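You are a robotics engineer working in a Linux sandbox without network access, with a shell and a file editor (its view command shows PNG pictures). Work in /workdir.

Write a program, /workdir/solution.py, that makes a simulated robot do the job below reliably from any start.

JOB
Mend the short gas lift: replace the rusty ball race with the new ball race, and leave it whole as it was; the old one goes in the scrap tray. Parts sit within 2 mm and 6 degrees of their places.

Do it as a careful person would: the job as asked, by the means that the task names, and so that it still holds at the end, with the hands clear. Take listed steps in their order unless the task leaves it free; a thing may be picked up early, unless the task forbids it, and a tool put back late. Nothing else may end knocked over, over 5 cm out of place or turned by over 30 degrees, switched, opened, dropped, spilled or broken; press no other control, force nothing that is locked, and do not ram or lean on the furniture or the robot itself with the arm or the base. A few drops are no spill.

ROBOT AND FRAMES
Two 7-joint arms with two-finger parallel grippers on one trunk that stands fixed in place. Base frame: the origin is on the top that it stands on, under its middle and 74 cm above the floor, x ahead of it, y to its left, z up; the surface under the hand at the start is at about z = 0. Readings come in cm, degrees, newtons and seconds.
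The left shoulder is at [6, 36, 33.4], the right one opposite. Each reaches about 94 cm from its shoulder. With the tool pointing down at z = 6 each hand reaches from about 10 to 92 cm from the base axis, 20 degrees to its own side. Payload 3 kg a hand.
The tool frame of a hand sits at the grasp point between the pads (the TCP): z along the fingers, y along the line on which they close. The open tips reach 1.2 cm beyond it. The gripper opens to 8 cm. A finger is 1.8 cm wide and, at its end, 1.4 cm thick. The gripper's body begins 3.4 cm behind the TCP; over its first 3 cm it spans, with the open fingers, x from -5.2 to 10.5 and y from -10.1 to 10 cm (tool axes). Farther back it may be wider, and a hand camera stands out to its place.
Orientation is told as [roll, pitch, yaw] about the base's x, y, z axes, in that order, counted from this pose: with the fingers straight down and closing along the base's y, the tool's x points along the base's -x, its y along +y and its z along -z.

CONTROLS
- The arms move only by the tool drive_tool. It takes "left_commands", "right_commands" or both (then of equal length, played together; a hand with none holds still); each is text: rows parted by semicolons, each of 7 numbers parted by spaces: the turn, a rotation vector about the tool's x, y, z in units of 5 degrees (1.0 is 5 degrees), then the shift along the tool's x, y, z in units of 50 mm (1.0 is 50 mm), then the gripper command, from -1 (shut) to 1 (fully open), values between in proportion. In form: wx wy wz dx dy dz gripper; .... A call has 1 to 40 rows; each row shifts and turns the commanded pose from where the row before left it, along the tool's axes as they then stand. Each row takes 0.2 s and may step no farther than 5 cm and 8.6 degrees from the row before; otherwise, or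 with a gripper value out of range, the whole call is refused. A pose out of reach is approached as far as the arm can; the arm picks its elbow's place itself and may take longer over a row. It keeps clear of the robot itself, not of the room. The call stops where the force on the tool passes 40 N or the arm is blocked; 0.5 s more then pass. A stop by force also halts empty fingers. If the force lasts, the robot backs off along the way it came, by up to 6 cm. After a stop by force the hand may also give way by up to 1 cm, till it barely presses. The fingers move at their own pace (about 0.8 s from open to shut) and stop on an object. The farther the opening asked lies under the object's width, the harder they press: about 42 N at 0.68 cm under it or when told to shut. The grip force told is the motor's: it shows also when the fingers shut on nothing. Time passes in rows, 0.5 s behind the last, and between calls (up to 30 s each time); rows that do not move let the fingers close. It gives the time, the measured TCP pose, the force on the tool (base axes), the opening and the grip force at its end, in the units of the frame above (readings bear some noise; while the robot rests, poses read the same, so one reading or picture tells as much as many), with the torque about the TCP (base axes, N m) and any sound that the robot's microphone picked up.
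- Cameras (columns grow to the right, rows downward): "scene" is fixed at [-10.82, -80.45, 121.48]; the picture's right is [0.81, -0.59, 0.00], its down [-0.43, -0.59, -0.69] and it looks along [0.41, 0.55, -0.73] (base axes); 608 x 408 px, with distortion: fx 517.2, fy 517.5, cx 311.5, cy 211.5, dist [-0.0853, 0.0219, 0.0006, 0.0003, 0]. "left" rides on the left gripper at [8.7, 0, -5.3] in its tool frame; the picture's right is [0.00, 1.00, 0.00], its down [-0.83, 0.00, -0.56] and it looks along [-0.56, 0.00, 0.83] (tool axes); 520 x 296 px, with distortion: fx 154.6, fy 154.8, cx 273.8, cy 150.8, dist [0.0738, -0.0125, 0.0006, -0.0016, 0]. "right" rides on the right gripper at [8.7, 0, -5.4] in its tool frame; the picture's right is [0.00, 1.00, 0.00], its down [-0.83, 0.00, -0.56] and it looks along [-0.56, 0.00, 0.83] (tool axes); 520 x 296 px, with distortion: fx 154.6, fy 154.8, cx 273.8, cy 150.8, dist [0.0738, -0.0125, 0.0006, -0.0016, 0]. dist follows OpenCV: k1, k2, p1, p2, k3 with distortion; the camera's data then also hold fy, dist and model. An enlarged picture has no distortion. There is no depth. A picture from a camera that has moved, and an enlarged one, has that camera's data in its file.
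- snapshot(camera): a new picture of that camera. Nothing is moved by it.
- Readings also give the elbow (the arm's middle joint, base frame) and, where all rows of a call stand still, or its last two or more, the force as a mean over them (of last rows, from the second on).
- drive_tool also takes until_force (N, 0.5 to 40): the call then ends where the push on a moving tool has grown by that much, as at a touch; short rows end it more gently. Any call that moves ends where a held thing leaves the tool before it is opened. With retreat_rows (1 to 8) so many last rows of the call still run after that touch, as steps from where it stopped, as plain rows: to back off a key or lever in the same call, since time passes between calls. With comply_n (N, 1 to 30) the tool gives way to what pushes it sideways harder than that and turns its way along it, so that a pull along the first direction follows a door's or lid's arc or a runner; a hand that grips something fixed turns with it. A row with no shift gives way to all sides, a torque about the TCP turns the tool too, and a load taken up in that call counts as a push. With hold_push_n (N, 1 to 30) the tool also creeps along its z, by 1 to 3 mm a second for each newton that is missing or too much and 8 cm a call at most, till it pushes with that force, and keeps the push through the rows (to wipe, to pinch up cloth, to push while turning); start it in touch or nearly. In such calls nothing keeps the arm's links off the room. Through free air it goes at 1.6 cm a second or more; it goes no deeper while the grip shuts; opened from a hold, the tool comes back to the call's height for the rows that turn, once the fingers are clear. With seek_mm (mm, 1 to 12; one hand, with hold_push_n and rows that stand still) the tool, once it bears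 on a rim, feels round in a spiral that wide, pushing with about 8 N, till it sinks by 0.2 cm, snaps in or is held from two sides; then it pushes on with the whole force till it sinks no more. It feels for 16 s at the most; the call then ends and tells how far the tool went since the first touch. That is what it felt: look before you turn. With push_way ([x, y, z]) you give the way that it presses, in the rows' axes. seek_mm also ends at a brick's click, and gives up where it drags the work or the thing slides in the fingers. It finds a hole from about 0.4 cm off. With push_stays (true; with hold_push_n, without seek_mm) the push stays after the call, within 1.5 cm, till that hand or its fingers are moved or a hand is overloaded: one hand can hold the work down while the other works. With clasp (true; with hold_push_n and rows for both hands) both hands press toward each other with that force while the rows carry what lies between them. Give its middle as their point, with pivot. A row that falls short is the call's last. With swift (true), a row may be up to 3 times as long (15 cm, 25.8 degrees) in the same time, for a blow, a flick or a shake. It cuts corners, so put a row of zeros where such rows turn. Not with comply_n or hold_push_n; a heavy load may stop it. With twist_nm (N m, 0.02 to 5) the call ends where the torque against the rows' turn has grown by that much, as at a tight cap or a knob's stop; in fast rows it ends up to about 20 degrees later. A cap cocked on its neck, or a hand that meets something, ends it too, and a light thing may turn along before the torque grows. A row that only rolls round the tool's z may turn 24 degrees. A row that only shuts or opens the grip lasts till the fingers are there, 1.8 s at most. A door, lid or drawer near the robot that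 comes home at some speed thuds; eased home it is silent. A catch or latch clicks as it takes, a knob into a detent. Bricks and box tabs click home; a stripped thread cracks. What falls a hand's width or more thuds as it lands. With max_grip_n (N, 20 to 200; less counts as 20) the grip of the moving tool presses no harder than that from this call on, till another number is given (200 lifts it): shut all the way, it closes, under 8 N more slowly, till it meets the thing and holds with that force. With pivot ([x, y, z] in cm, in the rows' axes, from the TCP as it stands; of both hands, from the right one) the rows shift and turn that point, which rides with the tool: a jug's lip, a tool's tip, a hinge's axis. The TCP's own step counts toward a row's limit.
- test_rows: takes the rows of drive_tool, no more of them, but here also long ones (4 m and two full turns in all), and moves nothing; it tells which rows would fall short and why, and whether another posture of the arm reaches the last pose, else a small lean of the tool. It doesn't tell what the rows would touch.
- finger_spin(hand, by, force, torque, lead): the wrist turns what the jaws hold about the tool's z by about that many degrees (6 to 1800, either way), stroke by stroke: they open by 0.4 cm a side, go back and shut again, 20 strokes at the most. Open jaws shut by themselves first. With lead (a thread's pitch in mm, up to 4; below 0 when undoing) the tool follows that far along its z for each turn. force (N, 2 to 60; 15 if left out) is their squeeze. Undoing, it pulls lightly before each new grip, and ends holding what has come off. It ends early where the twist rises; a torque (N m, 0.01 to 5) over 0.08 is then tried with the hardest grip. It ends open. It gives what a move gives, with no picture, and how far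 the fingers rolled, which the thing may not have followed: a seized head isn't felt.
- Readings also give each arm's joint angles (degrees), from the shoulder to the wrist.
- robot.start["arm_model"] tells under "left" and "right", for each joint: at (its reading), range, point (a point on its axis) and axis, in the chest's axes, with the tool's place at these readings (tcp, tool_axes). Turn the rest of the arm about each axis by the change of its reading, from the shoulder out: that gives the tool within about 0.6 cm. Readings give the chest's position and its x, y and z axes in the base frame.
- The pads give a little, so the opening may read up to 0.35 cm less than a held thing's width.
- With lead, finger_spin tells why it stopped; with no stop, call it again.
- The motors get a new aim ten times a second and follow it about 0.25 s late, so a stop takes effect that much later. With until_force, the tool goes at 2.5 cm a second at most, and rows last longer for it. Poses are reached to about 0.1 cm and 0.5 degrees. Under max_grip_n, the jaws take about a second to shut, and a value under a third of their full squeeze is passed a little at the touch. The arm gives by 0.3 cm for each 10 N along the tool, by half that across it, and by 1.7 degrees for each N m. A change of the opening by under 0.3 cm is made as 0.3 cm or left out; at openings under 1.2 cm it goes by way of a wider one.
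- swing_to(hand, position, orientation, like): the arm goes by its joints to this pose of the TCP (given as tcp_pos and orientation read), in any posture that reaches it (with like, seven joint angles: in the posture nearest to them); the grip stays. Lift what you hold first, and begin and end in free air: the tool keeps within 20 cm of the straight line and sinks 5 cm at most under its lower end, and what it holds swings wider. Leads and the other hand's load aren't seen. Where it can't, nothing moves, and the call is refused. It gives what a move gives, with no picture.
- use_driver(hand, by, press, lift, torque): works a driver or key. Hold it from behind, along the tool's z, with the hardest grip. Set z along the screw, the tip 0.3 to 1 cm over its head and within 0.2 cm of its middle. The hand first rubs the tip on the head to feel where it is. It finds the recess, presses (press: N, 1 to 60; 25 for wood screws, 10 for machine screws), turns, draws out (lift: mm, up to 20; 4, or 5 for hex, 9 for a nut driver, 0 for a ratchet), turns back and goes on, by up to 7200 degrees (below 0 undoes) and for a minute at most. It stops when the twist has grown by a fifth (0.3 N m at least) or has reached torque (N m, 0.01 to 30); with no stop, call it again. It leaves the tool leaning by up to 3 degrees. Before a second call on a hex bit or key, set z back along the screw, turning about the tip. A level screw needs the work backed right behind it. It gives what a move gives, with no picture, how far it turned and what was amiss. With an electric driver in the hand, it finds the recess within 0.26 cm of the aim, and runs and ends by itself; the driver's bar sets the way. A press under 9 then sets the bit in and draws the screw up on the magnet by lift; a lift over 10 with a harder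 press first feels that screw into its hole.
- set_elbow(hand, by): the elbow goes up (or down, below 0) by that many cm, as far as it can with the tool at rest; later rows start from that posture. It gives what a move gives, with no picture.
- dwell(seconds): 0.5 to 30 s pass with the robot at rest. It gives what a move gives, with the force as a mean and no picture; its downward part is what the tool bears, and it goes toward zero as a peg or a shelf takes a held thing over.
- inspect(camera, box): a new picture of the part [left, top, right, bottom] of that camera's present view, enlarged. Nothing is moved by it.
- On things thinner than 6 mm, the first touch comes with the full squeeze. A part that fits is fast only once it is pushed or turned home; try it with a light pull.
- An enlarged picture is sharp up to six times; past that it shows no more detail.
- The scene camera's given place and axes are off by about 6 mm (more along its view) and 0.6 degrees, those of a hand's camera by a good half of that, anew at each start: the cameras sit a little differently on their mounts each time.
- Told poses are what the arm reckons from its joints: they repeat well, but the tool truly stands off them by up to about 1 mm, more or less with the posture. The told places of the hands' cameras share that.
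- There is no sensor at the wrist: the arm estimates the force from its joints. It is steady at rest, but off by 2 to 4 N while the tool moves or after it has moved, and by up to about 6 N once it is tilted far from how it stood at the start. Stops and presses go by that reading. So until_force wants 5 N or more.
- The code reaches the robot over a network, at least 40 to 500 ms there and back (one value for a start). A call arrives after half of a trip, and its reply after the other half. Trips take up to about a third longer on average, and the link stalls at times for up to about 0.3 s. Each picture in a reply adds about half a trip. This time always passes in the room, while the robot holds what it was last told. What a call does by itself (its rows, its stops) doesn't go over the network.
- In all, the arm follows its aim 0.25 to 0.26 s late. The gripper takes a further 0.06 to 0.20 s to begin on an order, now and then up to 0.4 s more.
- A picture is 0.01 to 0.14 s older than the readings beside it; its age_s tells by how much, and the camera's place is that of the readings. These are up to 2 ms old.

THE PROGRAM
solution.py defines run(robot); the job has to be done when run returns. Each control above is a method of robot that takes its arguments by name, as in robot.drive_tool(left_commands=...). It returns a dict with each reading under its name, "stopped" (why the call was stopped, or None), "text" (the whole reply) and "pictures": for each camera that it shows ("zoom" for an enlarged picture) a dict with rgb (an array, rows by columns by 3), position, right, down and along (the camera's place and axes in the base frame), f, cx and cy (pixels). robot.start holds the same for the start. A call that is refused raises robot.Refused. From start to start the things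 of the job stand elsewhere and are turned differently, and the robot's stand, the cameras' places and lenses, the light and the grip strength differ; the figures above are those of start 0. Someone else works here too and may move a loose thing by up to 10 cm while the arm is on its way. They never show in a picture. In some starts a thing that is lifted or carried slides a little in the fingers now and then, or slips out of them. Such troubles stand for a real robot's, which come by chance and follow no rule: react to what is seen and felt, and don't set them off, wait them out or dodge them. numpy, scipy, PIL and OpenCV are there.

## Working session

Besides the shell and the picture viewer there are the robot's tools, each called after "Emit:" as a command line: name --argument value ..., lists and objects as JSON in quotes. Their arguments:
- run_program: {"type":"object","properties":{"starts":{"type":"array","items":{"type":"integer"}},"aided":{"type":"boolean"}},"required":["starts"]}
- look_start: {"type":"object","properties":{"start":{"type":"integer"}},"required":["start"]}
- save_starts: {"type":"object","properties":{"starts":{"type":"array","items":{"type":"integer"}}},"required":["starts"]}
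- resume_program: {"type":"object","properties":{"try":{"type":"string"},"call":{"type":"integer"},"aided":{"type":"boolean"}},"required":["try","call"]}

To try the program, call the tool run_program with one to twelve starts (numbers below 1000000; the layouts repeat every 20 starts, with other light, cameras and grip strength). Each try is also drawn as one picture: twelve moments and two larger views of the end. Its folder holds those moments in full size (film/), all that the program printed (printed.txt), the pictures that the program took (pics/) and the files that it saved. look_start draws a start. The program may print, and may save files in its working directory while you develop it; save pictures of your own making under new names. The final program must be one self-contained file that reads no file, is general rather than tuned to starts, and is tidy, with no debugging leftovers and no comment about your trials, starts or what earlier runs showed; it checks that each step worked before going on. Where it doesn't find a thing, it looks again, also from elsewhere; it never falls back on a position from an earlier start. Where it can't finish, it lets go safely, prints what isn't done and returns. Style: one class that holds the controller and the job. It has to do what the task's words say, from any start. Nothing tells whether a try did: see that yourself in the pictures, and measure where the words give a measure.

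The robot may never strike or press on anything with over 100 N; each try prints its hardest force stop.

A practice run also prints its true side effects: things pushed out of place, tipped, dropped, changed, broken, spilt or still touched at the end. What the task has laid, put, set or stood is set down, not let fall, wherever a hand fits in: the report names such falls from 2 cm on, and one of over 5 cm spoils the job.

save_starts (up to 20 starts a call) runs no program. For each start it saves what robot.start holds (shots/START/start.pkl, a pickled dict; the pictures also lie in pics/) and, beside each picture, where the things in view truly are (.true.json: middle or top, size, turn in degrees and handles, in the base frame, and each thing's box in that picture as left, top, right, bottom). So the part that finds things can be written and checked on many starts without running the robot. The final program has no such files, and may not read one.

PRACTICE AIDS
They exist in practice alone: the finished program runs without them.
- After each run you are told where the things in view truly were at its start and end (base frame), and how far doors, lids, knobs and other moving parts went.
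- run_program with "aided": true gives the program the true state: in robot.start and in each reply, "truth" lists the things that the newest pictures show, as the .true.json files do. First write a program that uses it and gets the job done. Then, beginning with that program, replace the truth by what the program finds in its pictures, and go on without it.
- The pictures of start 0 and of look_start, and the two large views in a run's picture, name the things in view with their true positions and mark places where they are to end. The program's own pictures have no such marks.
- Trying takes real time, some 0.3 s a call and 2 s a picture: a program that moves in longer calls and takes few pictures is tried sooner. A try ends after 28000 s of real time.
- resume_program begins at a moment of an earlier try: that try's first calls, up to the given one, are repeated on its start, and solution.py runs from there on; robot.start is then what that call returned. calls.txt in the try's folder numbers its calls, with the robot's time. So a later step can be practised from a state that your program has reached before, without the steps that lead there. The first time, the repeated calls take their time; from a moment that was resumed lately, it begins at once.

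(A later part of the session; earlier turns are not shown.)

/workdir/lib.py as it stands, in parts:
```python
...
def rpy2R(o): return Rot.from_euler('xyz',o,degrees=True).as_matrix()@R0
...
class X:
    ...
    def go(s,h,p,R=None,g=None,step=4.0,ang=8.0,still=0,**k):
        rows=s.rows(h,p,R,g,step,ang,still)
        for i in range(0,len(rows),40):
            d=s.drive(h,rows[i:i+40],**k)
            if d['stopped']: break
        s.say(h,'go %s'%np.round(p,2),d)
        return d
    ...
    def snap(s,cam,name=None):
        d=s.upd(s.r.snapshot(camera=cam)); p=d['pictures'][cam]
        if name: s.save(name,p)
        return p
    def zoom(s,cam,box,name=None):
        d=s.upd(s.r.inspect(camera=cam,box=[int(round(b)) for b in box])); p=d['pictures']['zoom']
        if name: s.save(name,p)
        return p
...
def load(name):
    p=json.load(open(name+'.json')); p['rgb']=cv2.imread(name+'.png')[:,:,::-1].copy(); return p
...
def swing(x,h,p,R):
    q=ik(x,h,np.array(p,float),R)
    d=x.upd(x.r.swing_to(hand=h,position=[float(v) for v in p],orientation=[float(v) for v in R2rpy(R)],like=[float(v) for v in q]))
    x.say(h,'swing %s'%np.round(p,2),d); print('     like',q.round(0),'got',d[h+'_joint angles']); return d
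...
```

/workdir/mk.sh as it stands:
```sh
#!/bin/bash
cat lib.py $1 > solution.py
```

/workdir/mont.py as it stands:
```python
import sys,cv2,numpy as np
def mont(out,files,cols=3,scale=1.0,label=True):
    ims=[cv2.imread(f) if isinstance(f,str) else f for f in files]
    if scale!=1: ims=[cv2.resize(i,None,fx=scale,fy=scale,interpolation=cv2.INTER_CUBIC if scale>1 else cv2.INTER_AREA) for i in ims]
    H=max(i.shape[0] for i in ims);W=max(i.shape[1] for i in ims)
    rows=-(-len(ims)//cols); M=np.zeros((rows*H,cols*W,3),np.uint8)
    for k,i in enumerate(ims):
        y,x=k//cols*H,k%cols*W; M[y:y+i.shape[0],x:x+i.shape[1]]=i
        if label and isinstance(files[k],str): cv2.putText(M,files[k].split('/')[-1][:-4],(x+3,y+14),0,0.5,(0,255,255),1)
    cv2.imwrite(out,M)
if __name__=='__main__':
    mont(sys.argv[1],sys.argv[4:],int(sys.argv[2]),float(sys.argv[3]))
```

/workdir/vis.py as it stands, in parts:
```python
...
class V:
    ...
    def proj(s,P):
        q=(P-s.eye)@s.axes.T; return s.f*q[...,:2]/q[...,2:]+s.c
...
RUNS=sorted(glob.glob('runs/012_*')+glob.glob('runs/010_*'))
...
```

View /workdir/v/m4.png

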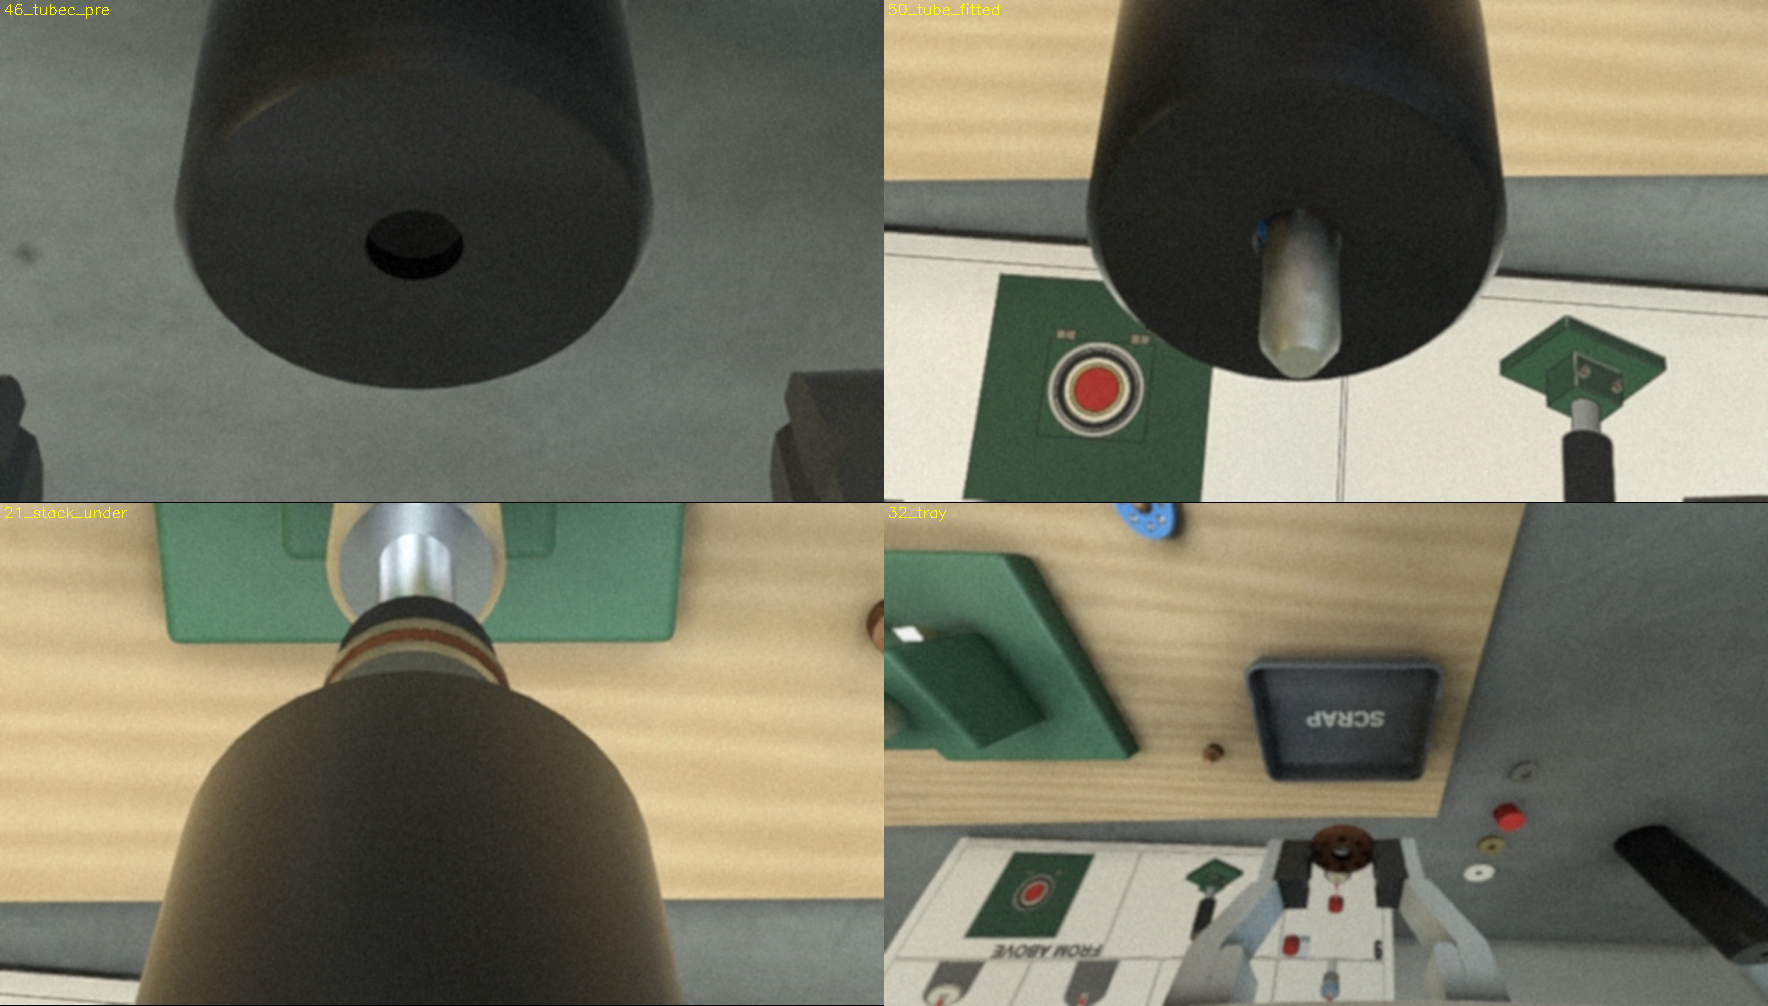

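```bash
cd /workdir && cat > t7.py <<'EOF'
from vis import *
import pickle,sys
M=pickle.load(open('mounts.pkl','rb'))
for k in M: M[k]=M[k]+[0.26,0,-0.19,0,0,0]
PARTS={'cap':('retaining cap',.7,1.5),'end':('end washer',1.0,.4),'nyl':('nylon washer',1.2,.3),'thr':('thrust washer',.9,.3),'old':('rusty ball race',1.13,.42),'new':('new ball race',1.13,.42),'tub':('outer tube',1.6,10)}
a=np.linspace(0,6.28,24)
def feat(c):
    l=np.log(np.array(c,float)+8); return [l.mean(),l[0]-l[1],l[2]-l[1]]
for k,(name,r,h) in PARTS.items():
    G={}
    for d in RUNS:
        for f in glob.glob(d+'/*_%s*.png'%k):
            tag=f.split('/')[-1][3:-4]
            if 'far' in tag or 'low' in tag: continue
            p=load(f[:-4]); t=sorted([t for t in p['truth'] if t['name']==name],key=lambda t:np.linalg.norm(np.array(t['centre'])-p['tcp']))
            if not t: continue
            t=t[0]; c=np.array(t['centre']); c[2]=t['foot_top_z'][0]+h
            R=rpy2R(p['ori']); eye=np.array(p['position'])+R@M[d][:3]; ax=Rot.from_rotvec(np.radians(M[d][3:])).as_matrix()@np.array([p['right'],p['down'],p['along']])
            q=(c+np.c_[r*np.cos(a),r*np.sin(a),0*a]-eye)@ax.T; u=(p['f']*q[:,:2]/q[:,2:]+[p['cx'],p['cy']]).round().astype(int)
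            ok=(u[:,0]>=0)&(u[:,0]<520)&(u[:,1]>=0)&(u[:,1]<p['rgb'].shape[0])
            if ok.sum()<10: continue
            G.setdefault(tag,[]).append(feat(np.median(p['rgb'][u[ok,1],u[ok,0]],0)))
    for tag,F in sorted(G.items()):
        F=np.array(F); print('%-12s'%tag,len(F),'L %.2f..%.2f  r %.2f..%.2f  b %.2f..%.2f'%tuple(np.stack([F.min(0),F.max(0)],1).ravel()))
from lib import proj
for nm,off in dict(wood=[22,-5,.9],wood2=[42,15,.9],wood3=[40,-20,.9],table=[30,38,0],table2=[20,42,0],table3=[55,38,0],plate=[27.5,4,2],plate2=[35,4.5,2]).items():
    F=[]
    for d in RUNS:
        p=load(d+'/05_over2'); y0=p['tcp'][1]-14; u=proj(p,np.array(off)+[0,y0,0])[0].round().astype(int); F.append(feat(np.median(p['rgb'][u[1]-2:u[1]+3,u[0]-2:u[0]+3].reshape(-1,3),0)))
    F=np.array(F); print('%-12s'%nm,len(F),'L %.2f..%.2f  r %.2f..%.2f  b %.2f..%.2f'%tuple(np.stack([F.min(0),F.max(0)],1).ravel()))
EOF
python3 t7.py
```

```text
cap_fitted   9 L 4.05..4.34  r 0.86..0.97  b -0.21..-0.04
cap_held     15 L 3.93..4.17  r 0.54..0.72  b -0.20..-0.04
cap_hover    8 L 3.95..4.15  r 0.60..0.70  b -0.18..-0.04
cap_parked   15 L 3.96..4.31  r 0.86..0.97  b -0.24..-0.07
cap_pre      15 L 4.10..4.29  r 0.90..1.00  b -0.21..-0.06
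capb_held    9 L 3.92..4.19  r 0.52..0.65  b -0.18..-0.06
capb_pre     9 L 4.08..4.25  r 0.82..0.93  b -0.23..-0.07
end          9 L 4.67..4.87  r 0.46..0.67  b -0.15..-0.06
end_fitted   9 L 4.67..4.88  r 0.03..0.10  b -0.52..-0.37
end_held     15 L 4.57..4.86  r 0.03..0.13  b -0.53..-0.38
end_hover    9 L 4.61..4.81  r 0.03..0.12  b -0.52..-0.38
end_parked   15 L 4.59..4.82  r 0.02..0.12  b -0.53..-0.40
end_pre      15 L 4.64..4.88  r 0.02..0.12  b -0.52..-0.40
endb_held    9 L 4.54..4.72  r 0.04..0.11  b -0.51..-0.38
endb_pre     9 L 4.56..4.78  r 0.04..0.11  b -0.53..-0.39
nyl_fitted   8 L 4.93..5.17  r -0.03..0.06  b -0.20..-0.07
nyl_held     15 L 4.66..4.82  r -0.05..0.04  b -0.18..-0.06
nyl_hover    9 L 4.58..4.90  r -0.04..0.03  b -0.20..-0.10
nyl_parked   15 L 4.89..5.08  r -0.04..0.05  b -0.23..-0.09
nyl_pre      15 L 4.82..5.09  r -0.03..0.06  b -0.19..-0.07
nylb_held    9 L 4.50..4.67  r -0.05..0.03  b -0.19..-0.09
nylb_pre     9 L 4.73..5.02  r -0.04..0.05  b -0.23..-0.12
thr_fitted   10 L 4.50..4.94  r -0.65..0.03  b -0.22..0.39
thr_held     8 L 4.66..4.89  r -0.07..0.03  b -0.23..-0.08
thr_hover    10 L 4.62..4.86  r -0.06..0.03  b -0.23..-0.08
thr_parked   8 L 4.71..4.87  r -0.05..0.04  b -0.22..-0.08
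thr_pre      8 L 4.67..4.95  r -0.07..0.03  b -0.22..-0.09
thrb_held    10 L 4.28..4.76  r -0.08..0.02  b -0.21..-0.09
thrb_pre     10 L 4.48..4.89  r -0.07..0.04  b -0.22..-0.08
old_held     14 L 3.54..4.01  r 0.23..0.44  b -0.41..-0.23
old_parked   14 L 4.07..4.28  r 0.39..0.49  b -0.44..-0.28
old_pre      14 L 3.93..4.21  r 0.35..0.45  b -0.42..-0.29
new_fitted   14 L 4.31..4.59  r -0.69..-0.58  b 0.31..0.42
new_held     14 L 4.02..4.42  r -0.53..-0.40  b 0.24..0.40
new_hover    14 L 4.08..4.31  r -0.50..-0.32  b 0.22..0.32
new_pre      14 L 4.32..4.59  r -0.70..-0.59  b 0.32..0.47
tube_fitted  9 L 3.52..3.69  r -0.09..0.02  b -0.17..-0.05
tube_held    13 L 3.80..4.09  r -0.07..0.03  b -0.16..-0.05
tube_hover   3 L 3.61..3.74  r -0.07..0.02  b -0.12..-0.08
tube_parked  14 L 3.81..4.10  r -0.07..0.02  b -0.16..-0.02
tube_pre     15 L 3.46..3.77  r -0.06..0.03  b -0.17..-0.03
tubeb_held   6 L 4.12..4.38  r -0.04..0.02  b -0.15..-0.07
tubeb_pre    6 L 3.66..3.84  r -0.06..0.01  b -0.14..-0.07
tubec_held   7 L 4.11..4.37  r -0.08..0.01  b -0.17..-0.03
tubec_pre    10 L 3.67..3.91  r -0.10..0.02  b -0.17..-0.03
wood         15 L 4.97..5.25  r 0.04..0.15  b -0.36..-0.22
wood2        15 L 4.86..5.16  r 0.05..0.16  b -0.37..-0.21
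wood3        15 L 4.90..5.22  r 0.07..0.16  b -0.39..-0.24
table        15 L 4.47..4.76  r -0.12..-0.01  b -0.14..-0.01
table2       15 L 4.52..4.85  r -0.12..-0.02  b -0.14..0.01
table3       15 L 4.41..4.78  r -0.10..0.00  b -0.14..-0.02
plate        15 L 4.50..4.78  r -0.31..-0.20  b -0.23..-0.11
plate2       15 L 4.38..4.70  r -0.37..-0.26  b -0.27..-0.12
```

```bash
cd /workdir && python3 - <<'EOF'
import pickle,numpy as np,re,glob
s=pickle.load(open('shots/0/start.pkl','rb'))
m=s['arm_model']['left']
for k,v in m.items(): print(k,np.round(v,2).tolist())
print({k:(v if k!='rgb' else v.shape) for k,v in s['pictures']['left'].items()})
print([k for k in s])
E=[]
for f in glob.glob('runs/012_*/printed.txt'):
    L=open(f).read().split('\n')
    for a,b in zip(L,L[1:]):
        g=re.match(r't=\S+ move \[(.*?)\] \[(.*?)\].* w (\S+) (\S+) $',a); h=re.match(r't=\S+ move \[(.*?)\] \[(.*?)\].* w (\S+) (\S+) $',b)
        if g and h and float(g[4])<2 and float(h[4])>15:
            t=np.array(g[1].split(),float); E.append(np.r_[np.array(g[2].split(','),float)-t,np.array(h[2].split(','),float)-t,t[2]])
E=np.array(E)
for sel in (E[:,6]>15,E[:,6]<15): print(sel.sum(),E[sel].mean(0).round(3),E[sel].std(0).round(3))
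EOF
cat > e12.py <<'EOF'
def run(robot):
    x=X(robot); D=rpy2R([0,0,0])
    swing(x,'right',[28,-68,45],D); swing(x,'left',[30,-8,32],D)
    for i,b in enumerate([[0,0,520,296],[230,100,316,186],[240,50,300,200],[250,130,290,170],[100,0,440,180]]):
        p=x.zoom('left',b,'z%d'%i); print(b,p['rgb'].shape,p['f'],p['cx'],p['cy'],p.get('dist'))
    try: p=x.zoom('left',[200,-20,340,120]); print('outside ok',p['rgb'].shape,p['f'],p['cx'],p['cy'])
    except robot.Refused as e: print('refused',e)
    swing(x,'left',[21,-2,28],D); x.go('left',[21,-2,4],D,step=2)
    x.zoom('scene',[150,60,450,330],'arm'); x.snap('scene','scene')
    swing(x,'right',[45,-45,32],rpy2R([55,0,90])@np.eye(3)); x.snap('right','r1')
EOF
./mk.sh e12.py
```

```text
at [34.0, 10.11, 0.12, 90.69, -0.02, 79.27, 34.25]
range [[-164.0, 164.0], [-99.0, 99.0], [-164.0, 164.0], [6.0, 174.0], [-164.0, 164.0], [-33.0, 179.0], [-209.0, 119.0]]
point [[6.0, 36.0, 0.0], [6.0, 36.0, 0.0], [10.6, 32.9, 31.11], [17.32, 28.34, 29.66], [49.83, 6.31, 30.57], [49.83, 6.31, 30.57], [57.1, 1.38, 19.86]]
axis [[0.0, 0.0, -1.0], [0.56, 0.83, 0.0], [-0.15, 0.1, -0.98], [0.56, 0.83, -0.0], [-0.81, 0.55, 0.19], [0.56, 0.83, -0.0], [0.0, -0.0, 1.0]]Traceback (most recent call last):
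  File "<stdin>", line 4, in <module>
    return _wrapfunc(a, 'round', decimals=decimals, out=out)
    return _wrapit(obj, method, *args, **kwds)
    result = getattr(arr, method)(*args, **kwds)
numpy._core._exceptions._UFuncOutputCastingError: Cannot cast ufunc 'multiply' output from dtype('float64') to dtype('bool') with casting rule 'same_kind'
```

Emit:
run_program --starts '[0]' --aided true

```text
start 0: the program ran to its end; ended at 15 s after 14 calls; force stops 0; side effects: none; picture: runs/026_start0/film.png
truly, at the start (base frame, cm): new ball race middle [24.0, -9.0, 2.0], turned -90.0 degrees; outer tube middle [32.0, -22.0, 15.5], turned -90.0 degrees; nylon washer middle [32.0, -22.0, 20.6], turned -90.0 degrees; end washer middle [32.0, -22.0, 21.0], turned -90.0 degrees; retaining cap middle [32.0, -22.0, 22.0], turned -90.0 degrees; lift scrap top [35.0, 0.0, 1.3], turned -90.0 degrees; gas lift leaflet middle [60.6, -16.2, 13.3], turned -87.0 degrees
truly, at the end (base frame, cm): outer tube middle [32.0, -22.0, 15.5], turned -90.0 degrees; nylon washer middle [32.0, -22.0, 20.6], turned -90.0 degrees; end washer middle [32.0, -22.0, 21.0], turned -90.0 degrees; retaining cap middle [32.0, -22.0, 22.0], turned -90.0 degrees; lift scrap top [35.0, 0.0, 1.3], turned -90.0 degrees; scrap tray middle [35.0, 0.0, 2.2], turned -90.0 degrees; clamped gas spring middle [32.0, -22.0, 11.6], turned -90.0 degrees; gas lift kit board middle [32.0, -22.0, 1.3], turned -90.0 degrees; gas lift leaflet middle [60.6, -16.2, 13.3], turned -87.0 degrees
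t=2.2 right swing [ 28 -68  45] -> [27.97, -68.03, 45.03] [0.1, -0.1, 0.0] F [1.7, 2.7, 2.2] M [-0.29, 0.25, -0.14] w 7.99 0.0 E [0.61, -28.51, 64.71] stop  []
     like [-55. -31.  -0. 132.  -0.  79. -55.] got [-54.9, -31.0, -0.6, 131.7, -0.2, 79.3, -55.4]
t=4.2 left swing [30 -8 32] -> [29.99, -8.01, 32.04] [0.0, -0.1, 0.2] F [0.5, -0.5, 1.0] M [0.1, 0.08, 0.02] w 7.99 0.1 E [7.92, 32.22, 65.79] stop  []
     like [ 61.  -7.  -0. 129.  -0.  58.  61.] got [59.0, -7.1, 2.4, 128.6, 0.2, 58.5, 61.4]
[0, 0, 520, 296] (295, 520, 3) 162.6 265.7 150.4 None
[230, 100, 316, 186] (295, 520, 3) 534.5 262.3 174.1 None
[240, 50, 300, 200] (295, 520, 3) 311.0 267.4 197.1 None
[250, 130, 290, 170] (295, 520, 3) 1145.4 287.7 153.7 None
[100, 0, 440, 180] (295, 520, 3) 252.1 264.1 234.0 None
refused -20 is not a number from 0 to 296
t=7.7 left swing [21 -2 28] -> [20.97, -2.02, 28.01] [-0.1, -0.1, 0.2] F [0.9, 0.8, 1.1] M [0.08, 0.08, 0.12] w 7.99 0.0 E [4.3, 38.9, 65.9] stop  []
     like [ 68. -20.  -0. 148.  -0.  52.  68.] got [65.9, -20.4, 2.6, 148.5, 1.1, 51.8, 67.8]
t=11.1 left go [21 -2  4] -> [20.96, -1.98, 3.92] [0.2, 0.1, -0.4] F [0.7, 0.3, 1.5] M [0.01, 0.16, 0.09] w 7.99 0.0 E [12.58, 19.91, 61.11] stop  []
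t=14.8 right swing [ 45 -45  32] -> [44.94, -45.04, 32.08] [54.9, 0.2, 90.1] F [-3.5, -1.1, 1.9] M [0.05, -0.61, -0.36] w 7.99 0.1 E [19.8, -38.1, 62.9] stop  []
     like [ -9.  11.  -0. 109.  -8. 115. -98.] got [-8.7, 10.7, 0.1, 109.0, -7.9, 114.7, -98.2]
```

```bash
cd /workdir && python3 - <<'EOF'
import pickle,numpy as np,re,glob
s=pickle.load(open('shots/0/start.pkl','rb'))
m=s['arm_model']['left']
for k,v in m.items(): print(k,v)
print({k:(v if k!='rgb' else v.shape) for k,v in s['pictures']['left'].items()})
print([k for k in s])
E=[]
for f in glob.glob('runs/012_*/printed.txt'):
    L=open(f).read().split('\n')
    for a,b in zip(L,L[1:]):
        g=re.match(r't=\S+ move \[(.*?)\] \[(.*?)\].* w (\S+) (\S+) $',a); h=re.match(r't=\S+ move \[(.*?)\] \[(.*?)\].* w (\S+) (\S+) $',b)
        if g and h and float(g[4])<2 and float(h[4])>15:
            t=np.array(g[1].split(),float); E.append(np.r_[np.array(g[2].split(','),float)-t,np.array(h[2].split(','),float)-t,t[2]])
E=np.array(E)
for sel in (E[:,6]>15,E[:,6]<15): print(sel.sum(),E[sel].mean(0).round(3),E[sel].std(0).round(3))
EOF
d=runs/026_start0; python3 mont.py v/m5.png 3 1.1 $d/z0.png $d/z1.png $d/z4.png $d/arm.png $d/scene.png $d/r1.png
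```

```text
at [34.0, 10.11, 0.12, 90.69, -0.02, 79.27, 34.25]
range [[-164.0, 164.0], [-99.0, 99.0], [-164.0, 164.0], [6.0, 174.0], [-164.0, 164.0], [-33.0, 179.0], [-209.0, 119.0]]
point [[6.0, 36.0, 0.0], [6.0, 36.0, 0.0], [10.6, 32.9, 31.11], [17.32, 28.34, 29.66], [49.83, 6.31, 30.57], [49.83, 6.31, 30.57], [57.1, 1.38, 19.86]]
axis [[0.0, 0.0, -1.0], [0.5593, 0.829, 0.0], [-0.1456, 0.0982, -0.9845], [0.561, 0.8278, -0.0004], [-0.8131, 0.5512, 0.1874], [0.5611, 0.8278, -0.0001], [0.001, -0.0005, 1.0]]
slides [False, False, False, False, False, False, False]
tcp [57.09, 1.38, 9.86]
tool_axes [[-1.0, -0.0021, 0.001], [-0.0021, 1.0, 0.0005], [-0.001, 0.0005, -1.0]]
{'position': array([48.43,  1.44, 48.64]), 'right': array([-0.0017,  1.    ,  0.0011]), 'down': array([8.278e-01, 8.000e-04, 5.611e-01]), 'along': array([ 0.5611,  0.0018, -0.8278]), 'f': 154.6, 'cx': 273.8, 'cy': 150.8, 'fy': 154.8, 'dist': array([ 0.0738, -0.0125,  0.0006, -0.0016,  0.    ]), 'model': 'radial', 'age_s': 0.05, 'rgb': (296, 520, 3)}
['stopped', 'text', 'time', 'left_tcp_pos', 'left_orientation', 'left_wrist_force', 'left_moment', 'left_grip_width', 'left_grip_force', 'left_joint angles', 'left_elbow', 'right_tcp_pos', 'right_orientation', 'right_wrist_force', 'right_moment', 'right_grip_width', 'right_grip_force', 'right_joint angles', 'right_elbow', 'chest position', 'chest axes', 'pictures', 'arm_model']
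65 [-4.0000e-03 -6.0000e-03 -1.0000e-03 -4.0000e-03 -4.0000e-03  3.0000e-03
  2.1348e+01] [0.021 0.025 0.03  0.022 0.025 0.027 1.036]
56 [ 1.000e-03 -6.000e-03  1.900e-02 -2.000e-03 -5.000e-03  2.300e-02
  3.394e+00] [0.021 0.031 0.035 0.022 0.031 0.031 3.191]
```

View /workdir/v/m5.png

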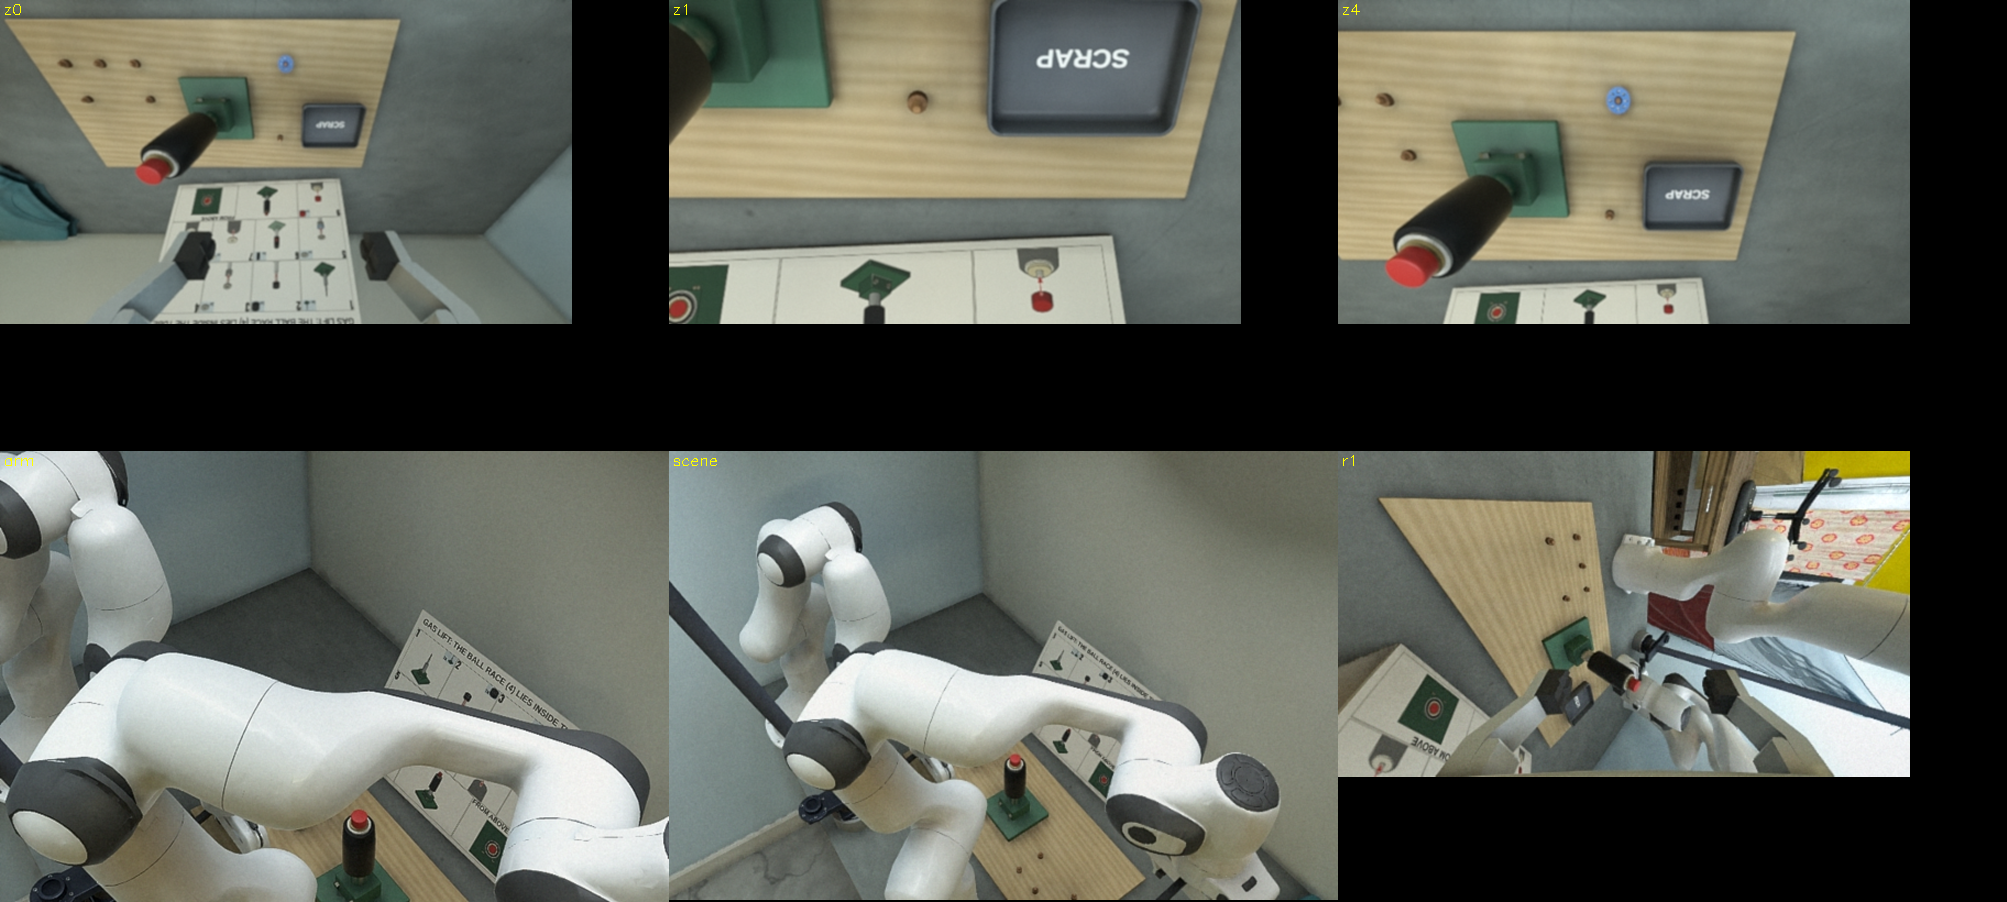

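Create /workdir/job.py:
```python
"""Mends the short gas lift by swapping its rusty ball race for the new one.

The left hand takes the lift apart from the top, parks the parts on the kit's board,
puts the rusty race in the scrap tray and builds the lift up again round the new race.
Things are found by fitting their known outlines to the hand camera's pictures.
Lengths are in cm, angles in degrees and forces in newtons.
"""

from collections import namedtuple
from itertools import product
from types import SimpleNamespace

import cv2
import numpy as np
from scipy.optimize import least_squares
from scipy.spatial.transform import Rotation

UP = np.array([0.0, 0.0, 1.0])
DOWNWARD = np.diag([-1.0, 1.0, -1.0])  # the tool's axes, as columns, with the fingers down
TIP = 1.2  # from the TCP to the fingertips
ROW_TIME = 0.2
RIGHT_HAND_REST = (28.0, -68.0, 45.0)
LOOKOUTS = np.array([(26, -8), (26, -26), (28, 10), (42, -22), (42, -4), (42, 14), (42, 30)], float)
CELL = 0.5  # of the map of the bench
BENCH = np.stack(np.meshgrid(np.arange(0, 80, CELL), np.arange(-80, 80, CELL), indexing="ij"), -1)

# Edges of a finger pad as the hand camera sees them: tool axes, y counted from the jaw's face.
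PAD_EDGES = (((1.09, 0.81, -0.59), (1.09, 0.81, 0.61)),
             ((0.99, 0.68, -0.69), (-0.47, 0.68, -0.69)),
             ((-0.57, 0.08, -0.69), (-0.57, 0.6, -0.69)))

# Colours: lowest and highest log brightness, log red over green and log blue over green.
RED = ((3.5, 0.45, -0.35), (5.0, 1.4, 0.15))
BLUE = ((3.6, -0.9, 0.1), (5.4, -0.2, 0.7))
RUST = ((3.2, 0.17, -0.6), (4.7, 0.62, -0.15))
BRASS = ((4.2, -0.05, -0.7), (5.3, 0.2, -0.3))
PALE = ((4.1, -0.16, -0.3), (5.6, 0.12, 0.1))
BLACK = ((2.0, -0.2, -0.3), (4.45, 0.15, 0.2))
SLATE = ((3.0, -0.2, -0.15), (4.9, 0.08, 0.3))
WOOD = ((4.5, 0.0, -0.5), (5.6, 0.25, -0.18))

# profile: (radius, height) corners from foot to top; hole: radius of the hole in its top;
# seat: height of its foot over the rod's tip when it is in place;
# grip: height of the fingertips over its foot when it is taken off the rod.
Part = namedtuple("Part", "name profile hole colour seat grip")
RACE_PROFILE = ((1.25, 0.075), (1.25, 0.425))
LOWER_WASHER = Part("lower thrust washer", ((1.25, 0), (1.25, 0.3)), 0.45, PALE, -3.2, 0.09)
OLD_RACE = Part("rusty ball race", RACE_PROFILE, 0.45, RUST, -2.9, 0.14)
NEW_RACE = Part("new ball race", RACE_PROFILE, 0.45, BLUE, -2.9, 0.14)
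UPPER_WASHER = LOWER_WASHER._replace(name="upper thrust washer", seat=-2.4)
TUBE = Part("outer tube", ((2.5, 0), (2.48, 6), (2.32, 9.7), (2.15, 10)), 0.47, BLACK, -11.8, 7.9)
NYLON_WASHER = Part("nylon washer", ((1.7, 0), (1.7, 0.3)), 0.45, PALE, -1.8, 0.05)
END_WASHER = Part("end washer", ((1.4, 0), (1.4, 0.4)), 0.45, BRASS, -1.5, 0.1)
CAP = Part("retaining cap", ((1.2, 0), (1.2, 1.37), (1.07, 1.5)), 0, RED, -1.05, 0.2)
TRAY = Part("scrap tray", ((6, 0), (6, 2.5)), 0, SLATE, None, None)
TRAY_WIDTH = 9.0
TRAY_FLOOR = 0.4
LIFT_HEIGHT = 21.4  # from the board to the rod's tip
OVER_RACE = [UPPER_WASHER, TUBE, NYLON_WASHER, END_WASHER, CAP]
WORN = [LOWER_WASHER, OLD_RACE] + OVER_RACE
MENDED = [LOWER_WASHER, NEW_RACE] + OVER_RACE


class GasLiftJob:
    """Drives the robot, reads its pictures and does the job."""

    def __init__(self, robot):
        self.robot = robot
        self.readings = dict(robot.start)
        self.aim, self.aim_axes = self.tool_pose()
        self.opening = 8.0
        self.mount_turn, self.mount_shift = np.eye(3), np.zeros(3)
        self.tip_sightings = []
        self.places = {}  # where each thing that is off the rod was last seen
        self.held = None
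        self.held_offset = None  # of the held part's foot from the TCP
        self.relief = None
        self.bare = None

    # ------------------------------------------------------------------ arm

    def call(self, control, **arguments):
        reply = getattr(self.robot, control)(**arguments)
        self.readings.update(reply)
        return reply

    def tool_pose(self):
        turn = Rotation.from_euler("xyz", self.readings["left_orientation"], degrees=True)
        return np.array(self.readings["left_tcp_pos"], float), turn.as_matrix() @ DOWNWARD

    def drive(self, rows, **options):
        """Plays rows of a turn and a shift, both in the tool's axes."""
        grip = self.opening / 4 - 1
        text = ";".join(" ".join(f"{value:.5f}" for value in (*np.divide(row, 5), grip))
                        for row in rows)
        reply = self.call("drive_tool", left_commands=text, **options)
        if reply["stopped"]:
            self.aim, self.aim_axes = self.tool_pose()
        return reply

    def move(self, position, speed=10.0, guard=None):
        """Moves in a straight line; False if a push of `guard` or anything else stopped it."""
        options = {"until_force": guard} if guard else {}
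        start, axes = self.aim, self.aim_axes
        way = position - start
        count = int(np.linalg.norm(way) / (speed * ROW_TIME)) + 1
        for done in range(0, count, 40):
            rows = [np.r_[0, 0, 0, way @ axes / count]] * min(40, count - done)
            stopped = self.drive(rows, **options)["stopped"]
            if stopped and "row's line" in stopped:
                self.aim = start + way * ((self.aim - start) @ way) / (way @ way)
                self.aim_axes = axes
            if stopped:
                return False
        self.aim = start + way
        return True

    def move_to_height(self, height, **options):
        return self.move(np.r_[self.aim[:2], height], **options)

    def set_opening(self, opening):
        self.opening = float(np.clip(opening, 0, 8))
        self.drive([np.zeros(6)])

    def arm_pose(self, hand, angles):
        """The TCP, the tool's axes and each joint's point and axis at these joint angles."""
        model = self.robot.start["arm_model"][hand]
        turn = np.array(self.robot.start["chest axes"]).T
        shift = np.array(self.robot.start["chest position"])
        changes = np.subtract(angles, model["at"])[:, None] * model["axis"]
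        steps = Rotation.from_rotvec(changes, degrees=True).as_matrix()
        joints = []
        for step, point, axis in zip(steps, model["point"], model["axis"]):
            joints.append((turn @ point + shift, turn @ axis))
            shift = shift + turn @ (point - step @ point)
            turn = turn @ step
        return turn @ model["tcp"] + shift, turn @ np.array(model["tool_axes"]).T, joints

    def posture(self, position, axes, hand="left"):
        """Elbow-up joint angles for a pose, or None if it is out of reach."""
        def error(angles):
            tcp, tool, _ = self.arm_pose(hand, angles)
            twist = Rotation.from_matrix(tool.T @ axes).as_rotvec()
            return np.r_[tcp - position, 20 * twist, 0.01 * angles[2]]

        model = self.robot.start["arm_model"][hand]
        low, high = (np.array(model["range"]) + [6, -6]).T
        reach = np.subtract(position, model["point"][0])
        heading = -np.degrees(np.arctan2(reach[1], reach[0]))
        roll = heading + np.degrees(np.arctan2(-axes[0, 1], axes[1, 1]))
        middle = (low[6] + high[6]) / 2
        guess = [heading, 15, 0, 110, 0, 70, (roll - middle + 180) % 360 - 180 + middle]
        fit = least_squares(error, np.clip(guess, low + 1, high - 1), bounds=(low, high), max_nfev=30)
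        return fit.x if np.linalg.norm(fit.fun[:6]) < 0.3 else None

    def swing(self, position, axes=DOWNWARD, hand="left"):
        """Goes by the joints to a pose in free air; False if it did not get there."""
        angles = self.posture(position, axes, hand)
        if angles is None:
            return False
        orientation = Rotation.from_matrix(axes @ DOWNWARD).as_euler("xyz", degrees=True)
        try:
            reply = self.call("swing_to", hand=hand, position=[float(v) for v in position],
                              orientation=orientation.tolist(), like=angles.tolist())
        except self.robot.Refused:
            return False
        if reply["stopped"]:
            self.aim, self.aim_axes = self.tool_pose()
        elif hand == "left":
            self.aim, self.aim_axes = np.array(position, float), axes
        return not reply["stopped"]

    def travel_height(self):
        """The TCP's height at which the fingers and what they hold pass over the lift."""
        hanging = -self.held_offset[2] if self.held else 0
        return self.rod_tip()[2] + 3 + max(TIP, hanging)

    def travel(self, point, axes=DOWNWARD):
        """Rises and goes over a point; higher, if the hand turns on the way."""
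        height = self.travel_height()
        if np.abs(axes - self.aim_axes).max() > 0.2 or axes[2, 2] > -0.95:
            height += 10
        if self.aim[2] < height - 0.1:
            if self.aim[2] < height - 6:
                self.move_to_height(self.aim[2] + 2, speed=5)
            self.move_to_height(height, speed=15)
        target = np.r_[point[:2], height]
        there = np.allclose(target, self.aim, atol=0.03) and np.allclose(axes, self.aim_axes)
        return there or self.swing(target, axes)

    # --------------------------------------------------------------- vision

    def look(self, centre=None, radius=None):
        """An enlarged picture of a ball of space, or else of all that the hand camera sees."""
        lens = self.robot.start["pictures"]["left"]
        size = np.array(lens["rgb"].shape[1::-1])
        low, high = np.zeros(2), size
        if centre is not None:
            spot = self.in_camera(centre)
            middle = lens["f"] * spot[:2] / spot[2] + [lens["cx"], lens["cy"]]
            half = max(lens["f"] * radius * np.linalg.norm(spot) / spot[2] ** 2, 24)
            low, high = np.clip(middle - half, 0, size - 48), np.clip(middle + half, 48, size)
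        box = [int(value) for value in (*low, *high)]
        return self.develop(self.call("inspect", camera="left", box=box)["pictures"]["zoom"])

    def in_camera(self, point):
        """A point in the hand camera's axes, as the hand stands now."""
        start, lens = self.robot.start, self.robot.start["pictures"]["left"]
        turn = Rotation.from_euler("xyz", start["left_orientation"], degrees=True).as_matrix()
        tcp, axes = self.tool_pose()
        at_start = start["left_tcp_pos"] + turn @ DOWNWARD @ axes.T @ (point - tcp)
        told = np.array([lens["right"], lens["down"], lens["along"]]) @ (at_start - lens["position"])
        return self.mount_turn @ told + self.mount_shift

    def develop(self, picture):
        """A picture's true viewpoint with its maps of colour and edges."""
        axes = self.mount_turn @ [picture["right"], picture["down"], picture["along"]]
        rgb = cv2.GaussianBlur(picture["rgb"].astype(np.float32), (0, 0), 1.2)
        red, green, blue = cv2.split(np.log(rgb + 8))
        dx, dy = (cv2.Sobel(np.sqrt(rgb + 4), -1, *order, scale=1 / 8) for order in ((1, 0), (0, 1)))
        xx, xy, yy = (dx * dx).sum(2), (dx * dy).sum(2), (dy * dy).sum(2)
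        grain = float(np.sqrt(np.median(xx + yy)))
        return SimpleNamespace(
            eye=picture["position"] - self.mount_shift @ axes, axes=axes, f=picture["f"],
            middle=np.array([picture["cx"], picture["cy"]]), size=np.array(red.shape[::-1]),
            colours=np.dstack([(red + green + blue) / 3, red - green, blue - green]),
            gradients=np.dstack([xx, xy, yy]), grain=grain,
            slants=np.dstack([xx - yy, 2 * xy]) / (xx + yy + (2.5 * grain + 0.02) ** 2)[..., None])

    @staticmethod
    def project(view, points):
        spots = (points - view.eye) @ view.axes.T
        return view.f * spots[..., :2] / np.maximum(spots[..., 2:], 0.1) + view.middle

    @staticmethod
    def sample(image, pixels):
        """An image's values at a table of pixels; zero outside it."""
        return cv2.remap(image, pixels.astype(np.float32), None, cv2.INTER_LINEAR)

    @staticmethod
    def is_colour(colours, colour):
        return np.all((colours >= colour[0]) & (colours <= colour[1]), axis=-1)

    def normals(self, view, shape):
        along = self.project(view, shape.points + 0.01 * shape.tangents) - self.project(view, shape.points)
        return along[:, ::-1] * [-1, 1] / (np.linalg.norm(along, axis=1, keepdims=True) + 1e-12)

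    @staticmethod
    def straight_edges(edges, inside, spacing):
        """The shape made of straight edges, given by their ends."""
        points, tangents = [], []
        for start, end in np.array(edges, float):
            length = np.linalg.norm(end - start)
            points.append(np.linspace(start, end, int(length / spacing) + 1))
            tangents.append(np.tile((end - start) / length, (len(points[-1]), 1)))
        return SimpleNamespace(points=np.concatenate(points), tangents=np.concatenate(tangents),
                               inside=np.array(inside, float))

    def tray_shape(self, foot, lengthwise):
        """The tray's rim, without its round corners, and points on its floor."""
        length, height = TRAY.profile[-1]
        half = np.array([length * lengthwise, TRAY_WIDTH / 2 * np.cross(UP, lengthwise)])
        rim = [((-0.8, side), (0.8, side)) for side in (1, -1)]
        rim += [((side, -0.8), (side, 0.8)) for side in (1, -1)]
        floor = np.array(list(product((-0.7, -0.2, 0.2, 0.7), (-0.6, -0.4, 0.4, 0.6))))
        return self.straight_edges(foot + height * UP + np.array(rim) @ half,
                                   foot + height / 2 * UP + floor @ half, 0.4)

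    def shape(self, part, foot, axis, eye):
        """The edges of a part that show from the eye, and points that show its colour."""
        if part is TRAY:
            return self.tray_shape(foot, axis)
        first = np.cross(axis, np.eye(3)[np.abs(axis).argmin()])
        first /= np.linalg.norm(first)
        angles = np.linspace(0, 2 * np.pi, 60, endpoint=False)[:, None]
        out = np.cos(angles) * first + np.sin(angles) * np.cross(axis, first)
        around = np.cross(axis, out)
        (radius, bottom), (_, top) = part.profile[0], part.profile[-1]
        corners = np.array([(0, bottom), *part.profile, (0, top)], float)
        rings = foot + corners[:, :1, None] * out + corners[:, 1:, None] * axis
        steps = np.diff(corners, axis=0)
        facing = [((rise * out - widening * axis) * (eye - ring)).sum(1)
                  for (widening, rise), ring in zip(steps, rings)]
        points, tangents = [], []
        for index in range(1, len(steps)):
            below, above = facing[index - 1] > 0, facing[index] > 0
            sharp = abs(steps[index - 1] @ steps[index]) < 1e-6
            shows = (below ^ above) | (below & sharp)
            points.append(rings[index][shows])
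            tangents.append(around[shows])
            if steps[index, 1] > 0.5:
                for k in np.nonzero(above != np.roll(above, 1))[0]:
                    share = facing[index][k] / (facing[index][k] - facing[index][k - 1])
                    ends = (1 - share) * rings[index:index + 2, k] + share * rings[index:index + 2, k - 1]
                    side = self.straight_edges([ends], [], radius / 9)
                    points.append(side.points)
                    tangents.append(side.tangents)
        if part.hole and facing[-1][0] > 0:
            points.append(foot + top * axis + part.hole * out[::3])
            tangents.append(around[::3])
        heights = (0.2, 0.5, 0.9) if top > radius else (1, 1, 1)
        inside = [foot + level * top * axis + share * radius * out[::5]
                  for level, share in zip(heights, (0.55, 0.82, 0.7))]
        return SimpleNamespace(points=np.concatenate(points), tangents=np.concatenate(tangents),
                               inside=np.concatenate(inside))

    def likeness(self, view, shape, colour, shifts):
        """How well the picture's edges and colours agree with a shape at each of many shifts."""
        slants = cv2.GaussianBlur(view.slants, (0, 0), 2)
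        coloured = self.is_colour(view.colours, colour).astype(np.float32)
        nx, ny = self.normals(view, shape).T
        expected = np.stack([nx * nx - ny * ny, 2 * nx * ny], 1)
        scores = []
        for batch in np.array_split(shifts[:, None], len(shifts) // 2000 + 1):
            edges = (self.sample(slants, self.project(view, shape.points + batch)) * expected).sum(2)
            inside = self.sample(coloured, self.project(view, shape.inside + batch))
            scores.append(edges.mean(1) * inside.mean(1))
        return np.concatenate(scores)

    def nearest_edges(self, view, pixels, normals, reach):
        """For each pixel, the best edge across its normal within reach, and how clear it is."""
        offsets = np.arange(-reach - 1, reach + 1.01, 0.5)
        xx, xy, yy = cv2.split(self.sample(view.gradients, pixels[:, None] + offsets[:, None] * normals[:, None]))
        nx, ny = normals[:, :1], normals[:, 1:]
        power = np.maximum(xx * nx * nx + 2 * xy * nx * ny + yy * ny * ny, 0)
        strength = np.sqrt(power) * (power > 0.8 * (xx + yy))
        before, here, after = strength[:, :-2], strength[:, 1:-1], strength[:, 2:]
        clarity = ((here >= before) & (here > after) & (before * after > 0)) * here / (here + 4 * view.grain + 0.05)
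        clarity *= np.exp(-0.5 * (offsets[1:-1] / reach) ** 2)
        best = np.arange(len(pixels)), clarity.argmax(1)
        summit = 0.25 * (before - after)[best] / np.minimum((before - 2 * here + after)[best], -1e-9)
        offset = offsets[1:-1][best[1]] + np.clip(summit, -0.5, 0.5)
        return pixels + offset[:, None] * normals, clarity[best]

    def align(self, pairs, pivot, shift, stiffness, reaches=(6, 3, 2)):
        """Shifts and turns shapes together onto the edges in their pictures.

        Gives the turn about the pivot, the shift and the share of the edges that were met.
        """
        def pixels(view, shape, change):
            turn = Rotation.from_rotvec(change[3:], degrees=True)
            return self.project(view, pivot + turn.apply(shape.points - pivot) + change[:3])

        def misses(change):
            return np.concatenate([((pixels(view, shape, change) - edges) * across).sum(1)
                                   for (view, shape), across, (edges, _) in zip(pairs, normals, seen)])

        def error(change):
            return np.r_[np.sqrt(clarity) * misses(change), stiffness * (change - start)]

        normals = [self.normals(view, shape) for view, shape in pairs]
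        change = start = np.r_[shift, 0, 0, 0]
        for reach in reaches:
            seen = [self.nearest_edges(view, pixels(view, shape, change), across, reach)
                    for (view, shape), across in zip(pairs, normals)]
            clarity = np.concatenate([clear for _, clear in seen])
            scale = reach / 3
            change = least_squares(self.soften(error, len(clarity), scale), change, max_nfev=25).x
        met = np.mean((np.abs(misses(change)) < 1.2) & (clarity > 0.2))
        return Rotation.from_rotvec(change[3:], degrees=True).as_matrix(), change[:3], met

    @staticmethod
    def soften(error, count, scale):
        """An error function whose first terms give way where they are far off."""
        def softened(change):
            terms = error(change)
            terms[:count] = np.sign(terms[:count]) * scale * np.sqrt(np.log1p((terms[:count] / scale) ** 2))
            return terms
        return softened

    def fit(self, view, part, guess, span, axes=(UP,), rise=0.3, loose=False):
        """The pose of a part whose centre lies within `span` sideways and `rise` up or down.

        Each of `axes` is tried as its axis; a loose part may lean away from it.
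        """
        radius, half = part.profile[0][0], self.height(part) / 2
        sight = guess - view.eye
        distance = np.linalg.norm(sight)
        step = 2.5 * distance / view.f
        steps = [np.linspace(-extent, extent, 2 * int(extent / size + 0.5) + 1) * (extent > size / 2)
                 for extent, size in ((span, step), (span, step), (rise, step * abs(sight[2]) / radius))]
        shifts = np.stack(np.meshgrid(*steps), -1).reshape(-1, 3) @ [(1, 0, 0), (0, 1, 0), sight / sight[2]]
        best = []
        for axis in axes:
            lengthwise = UP if part is TRAY else axis
            scores = self.likeness(view, self.shape(part, guess - half * lengthwise, axis, view.eye),
                                   part.colour, shifts)
            best.append((scores.max(), guess + shifts[scores.argmax()], axis, lengthwise))
        score, centre, axis, lengthwise = max(best, key=lambda candidate: candidate[0])
        shape = self.shape(part, centre - half * lengthwise, axis, view.eye)
        stiffness = np.r_[0, 0, 1 / rise, [0.3 if loose else 100] * 3]
        turn, shift, met = self.align([(view, shape)], centre, np.zeros(3), stiffness)
        inside = self.project(view, centre + shift + (shape.inside - centre) @ turn.T)
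        coloured = self.is_colour(self.sample(view.colours, inside[None]), part.colour).mean()
        return SimpleNamespace(centre=centre + shift, foot=centre + shift - half * turn @ lengthwise,
                               axis=turn @ axis, score=score, met=met, coloured=coloured)

    @staticmethod
    def height(part):
        return part.profile[0][1] + part.profile[-1][1]

    def calibrate(self):
        """Finds how the hand camera really sits, from the finger pads, open and shut."""
        pairs = []
        for opening in (8, 0):
            self.set_opening(opening)
            tcp, axes = self.tool_pose()
            jaw = np.array([0, self.readings["left_grip_width"] / 2, 0])
            for mirror in ([1, 1, 1], [1, -1, 1]):
                edges = np.add(PAD_EDGES, jaw)
                inside = np.concatenate([np.linspace(*edge, 8) - [0, 0.12, 0] for edge in edges[:2]])
                shape = self.straight_edges(tcp + (edges * mirror) @ axes.T, tcp + (inside * mirror) @ axes.T, 0.045)
                if opening or mirror[1] > 0:
                    view = self.look(tcp + axes @ (jaw * mirror), 2.0)
                pairs.append((view, shape))
        steps = np.arange(-1.2, 1.21, 0.1)
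        shifts = np.array(list(product(steps, steps, steps)))
        scores = sum(self.likeness(view, shape, BLACK, shifts) for view, shape in pairs)
        turn, shift, met = self.align(pairs, view.eye, shifts[scores.argmax()],
                                      np.r_[0, 0, 0, 1.5, 1.5, 1.5], (10, 5, 3, 2))
        if met > 0.6:
            self.mount_turn, self.mount_shift = view.axes @ turn @ view.axes.T, view.axes @ shift
        return met
```

```text
New file created successfully at /workdir/job.py
```

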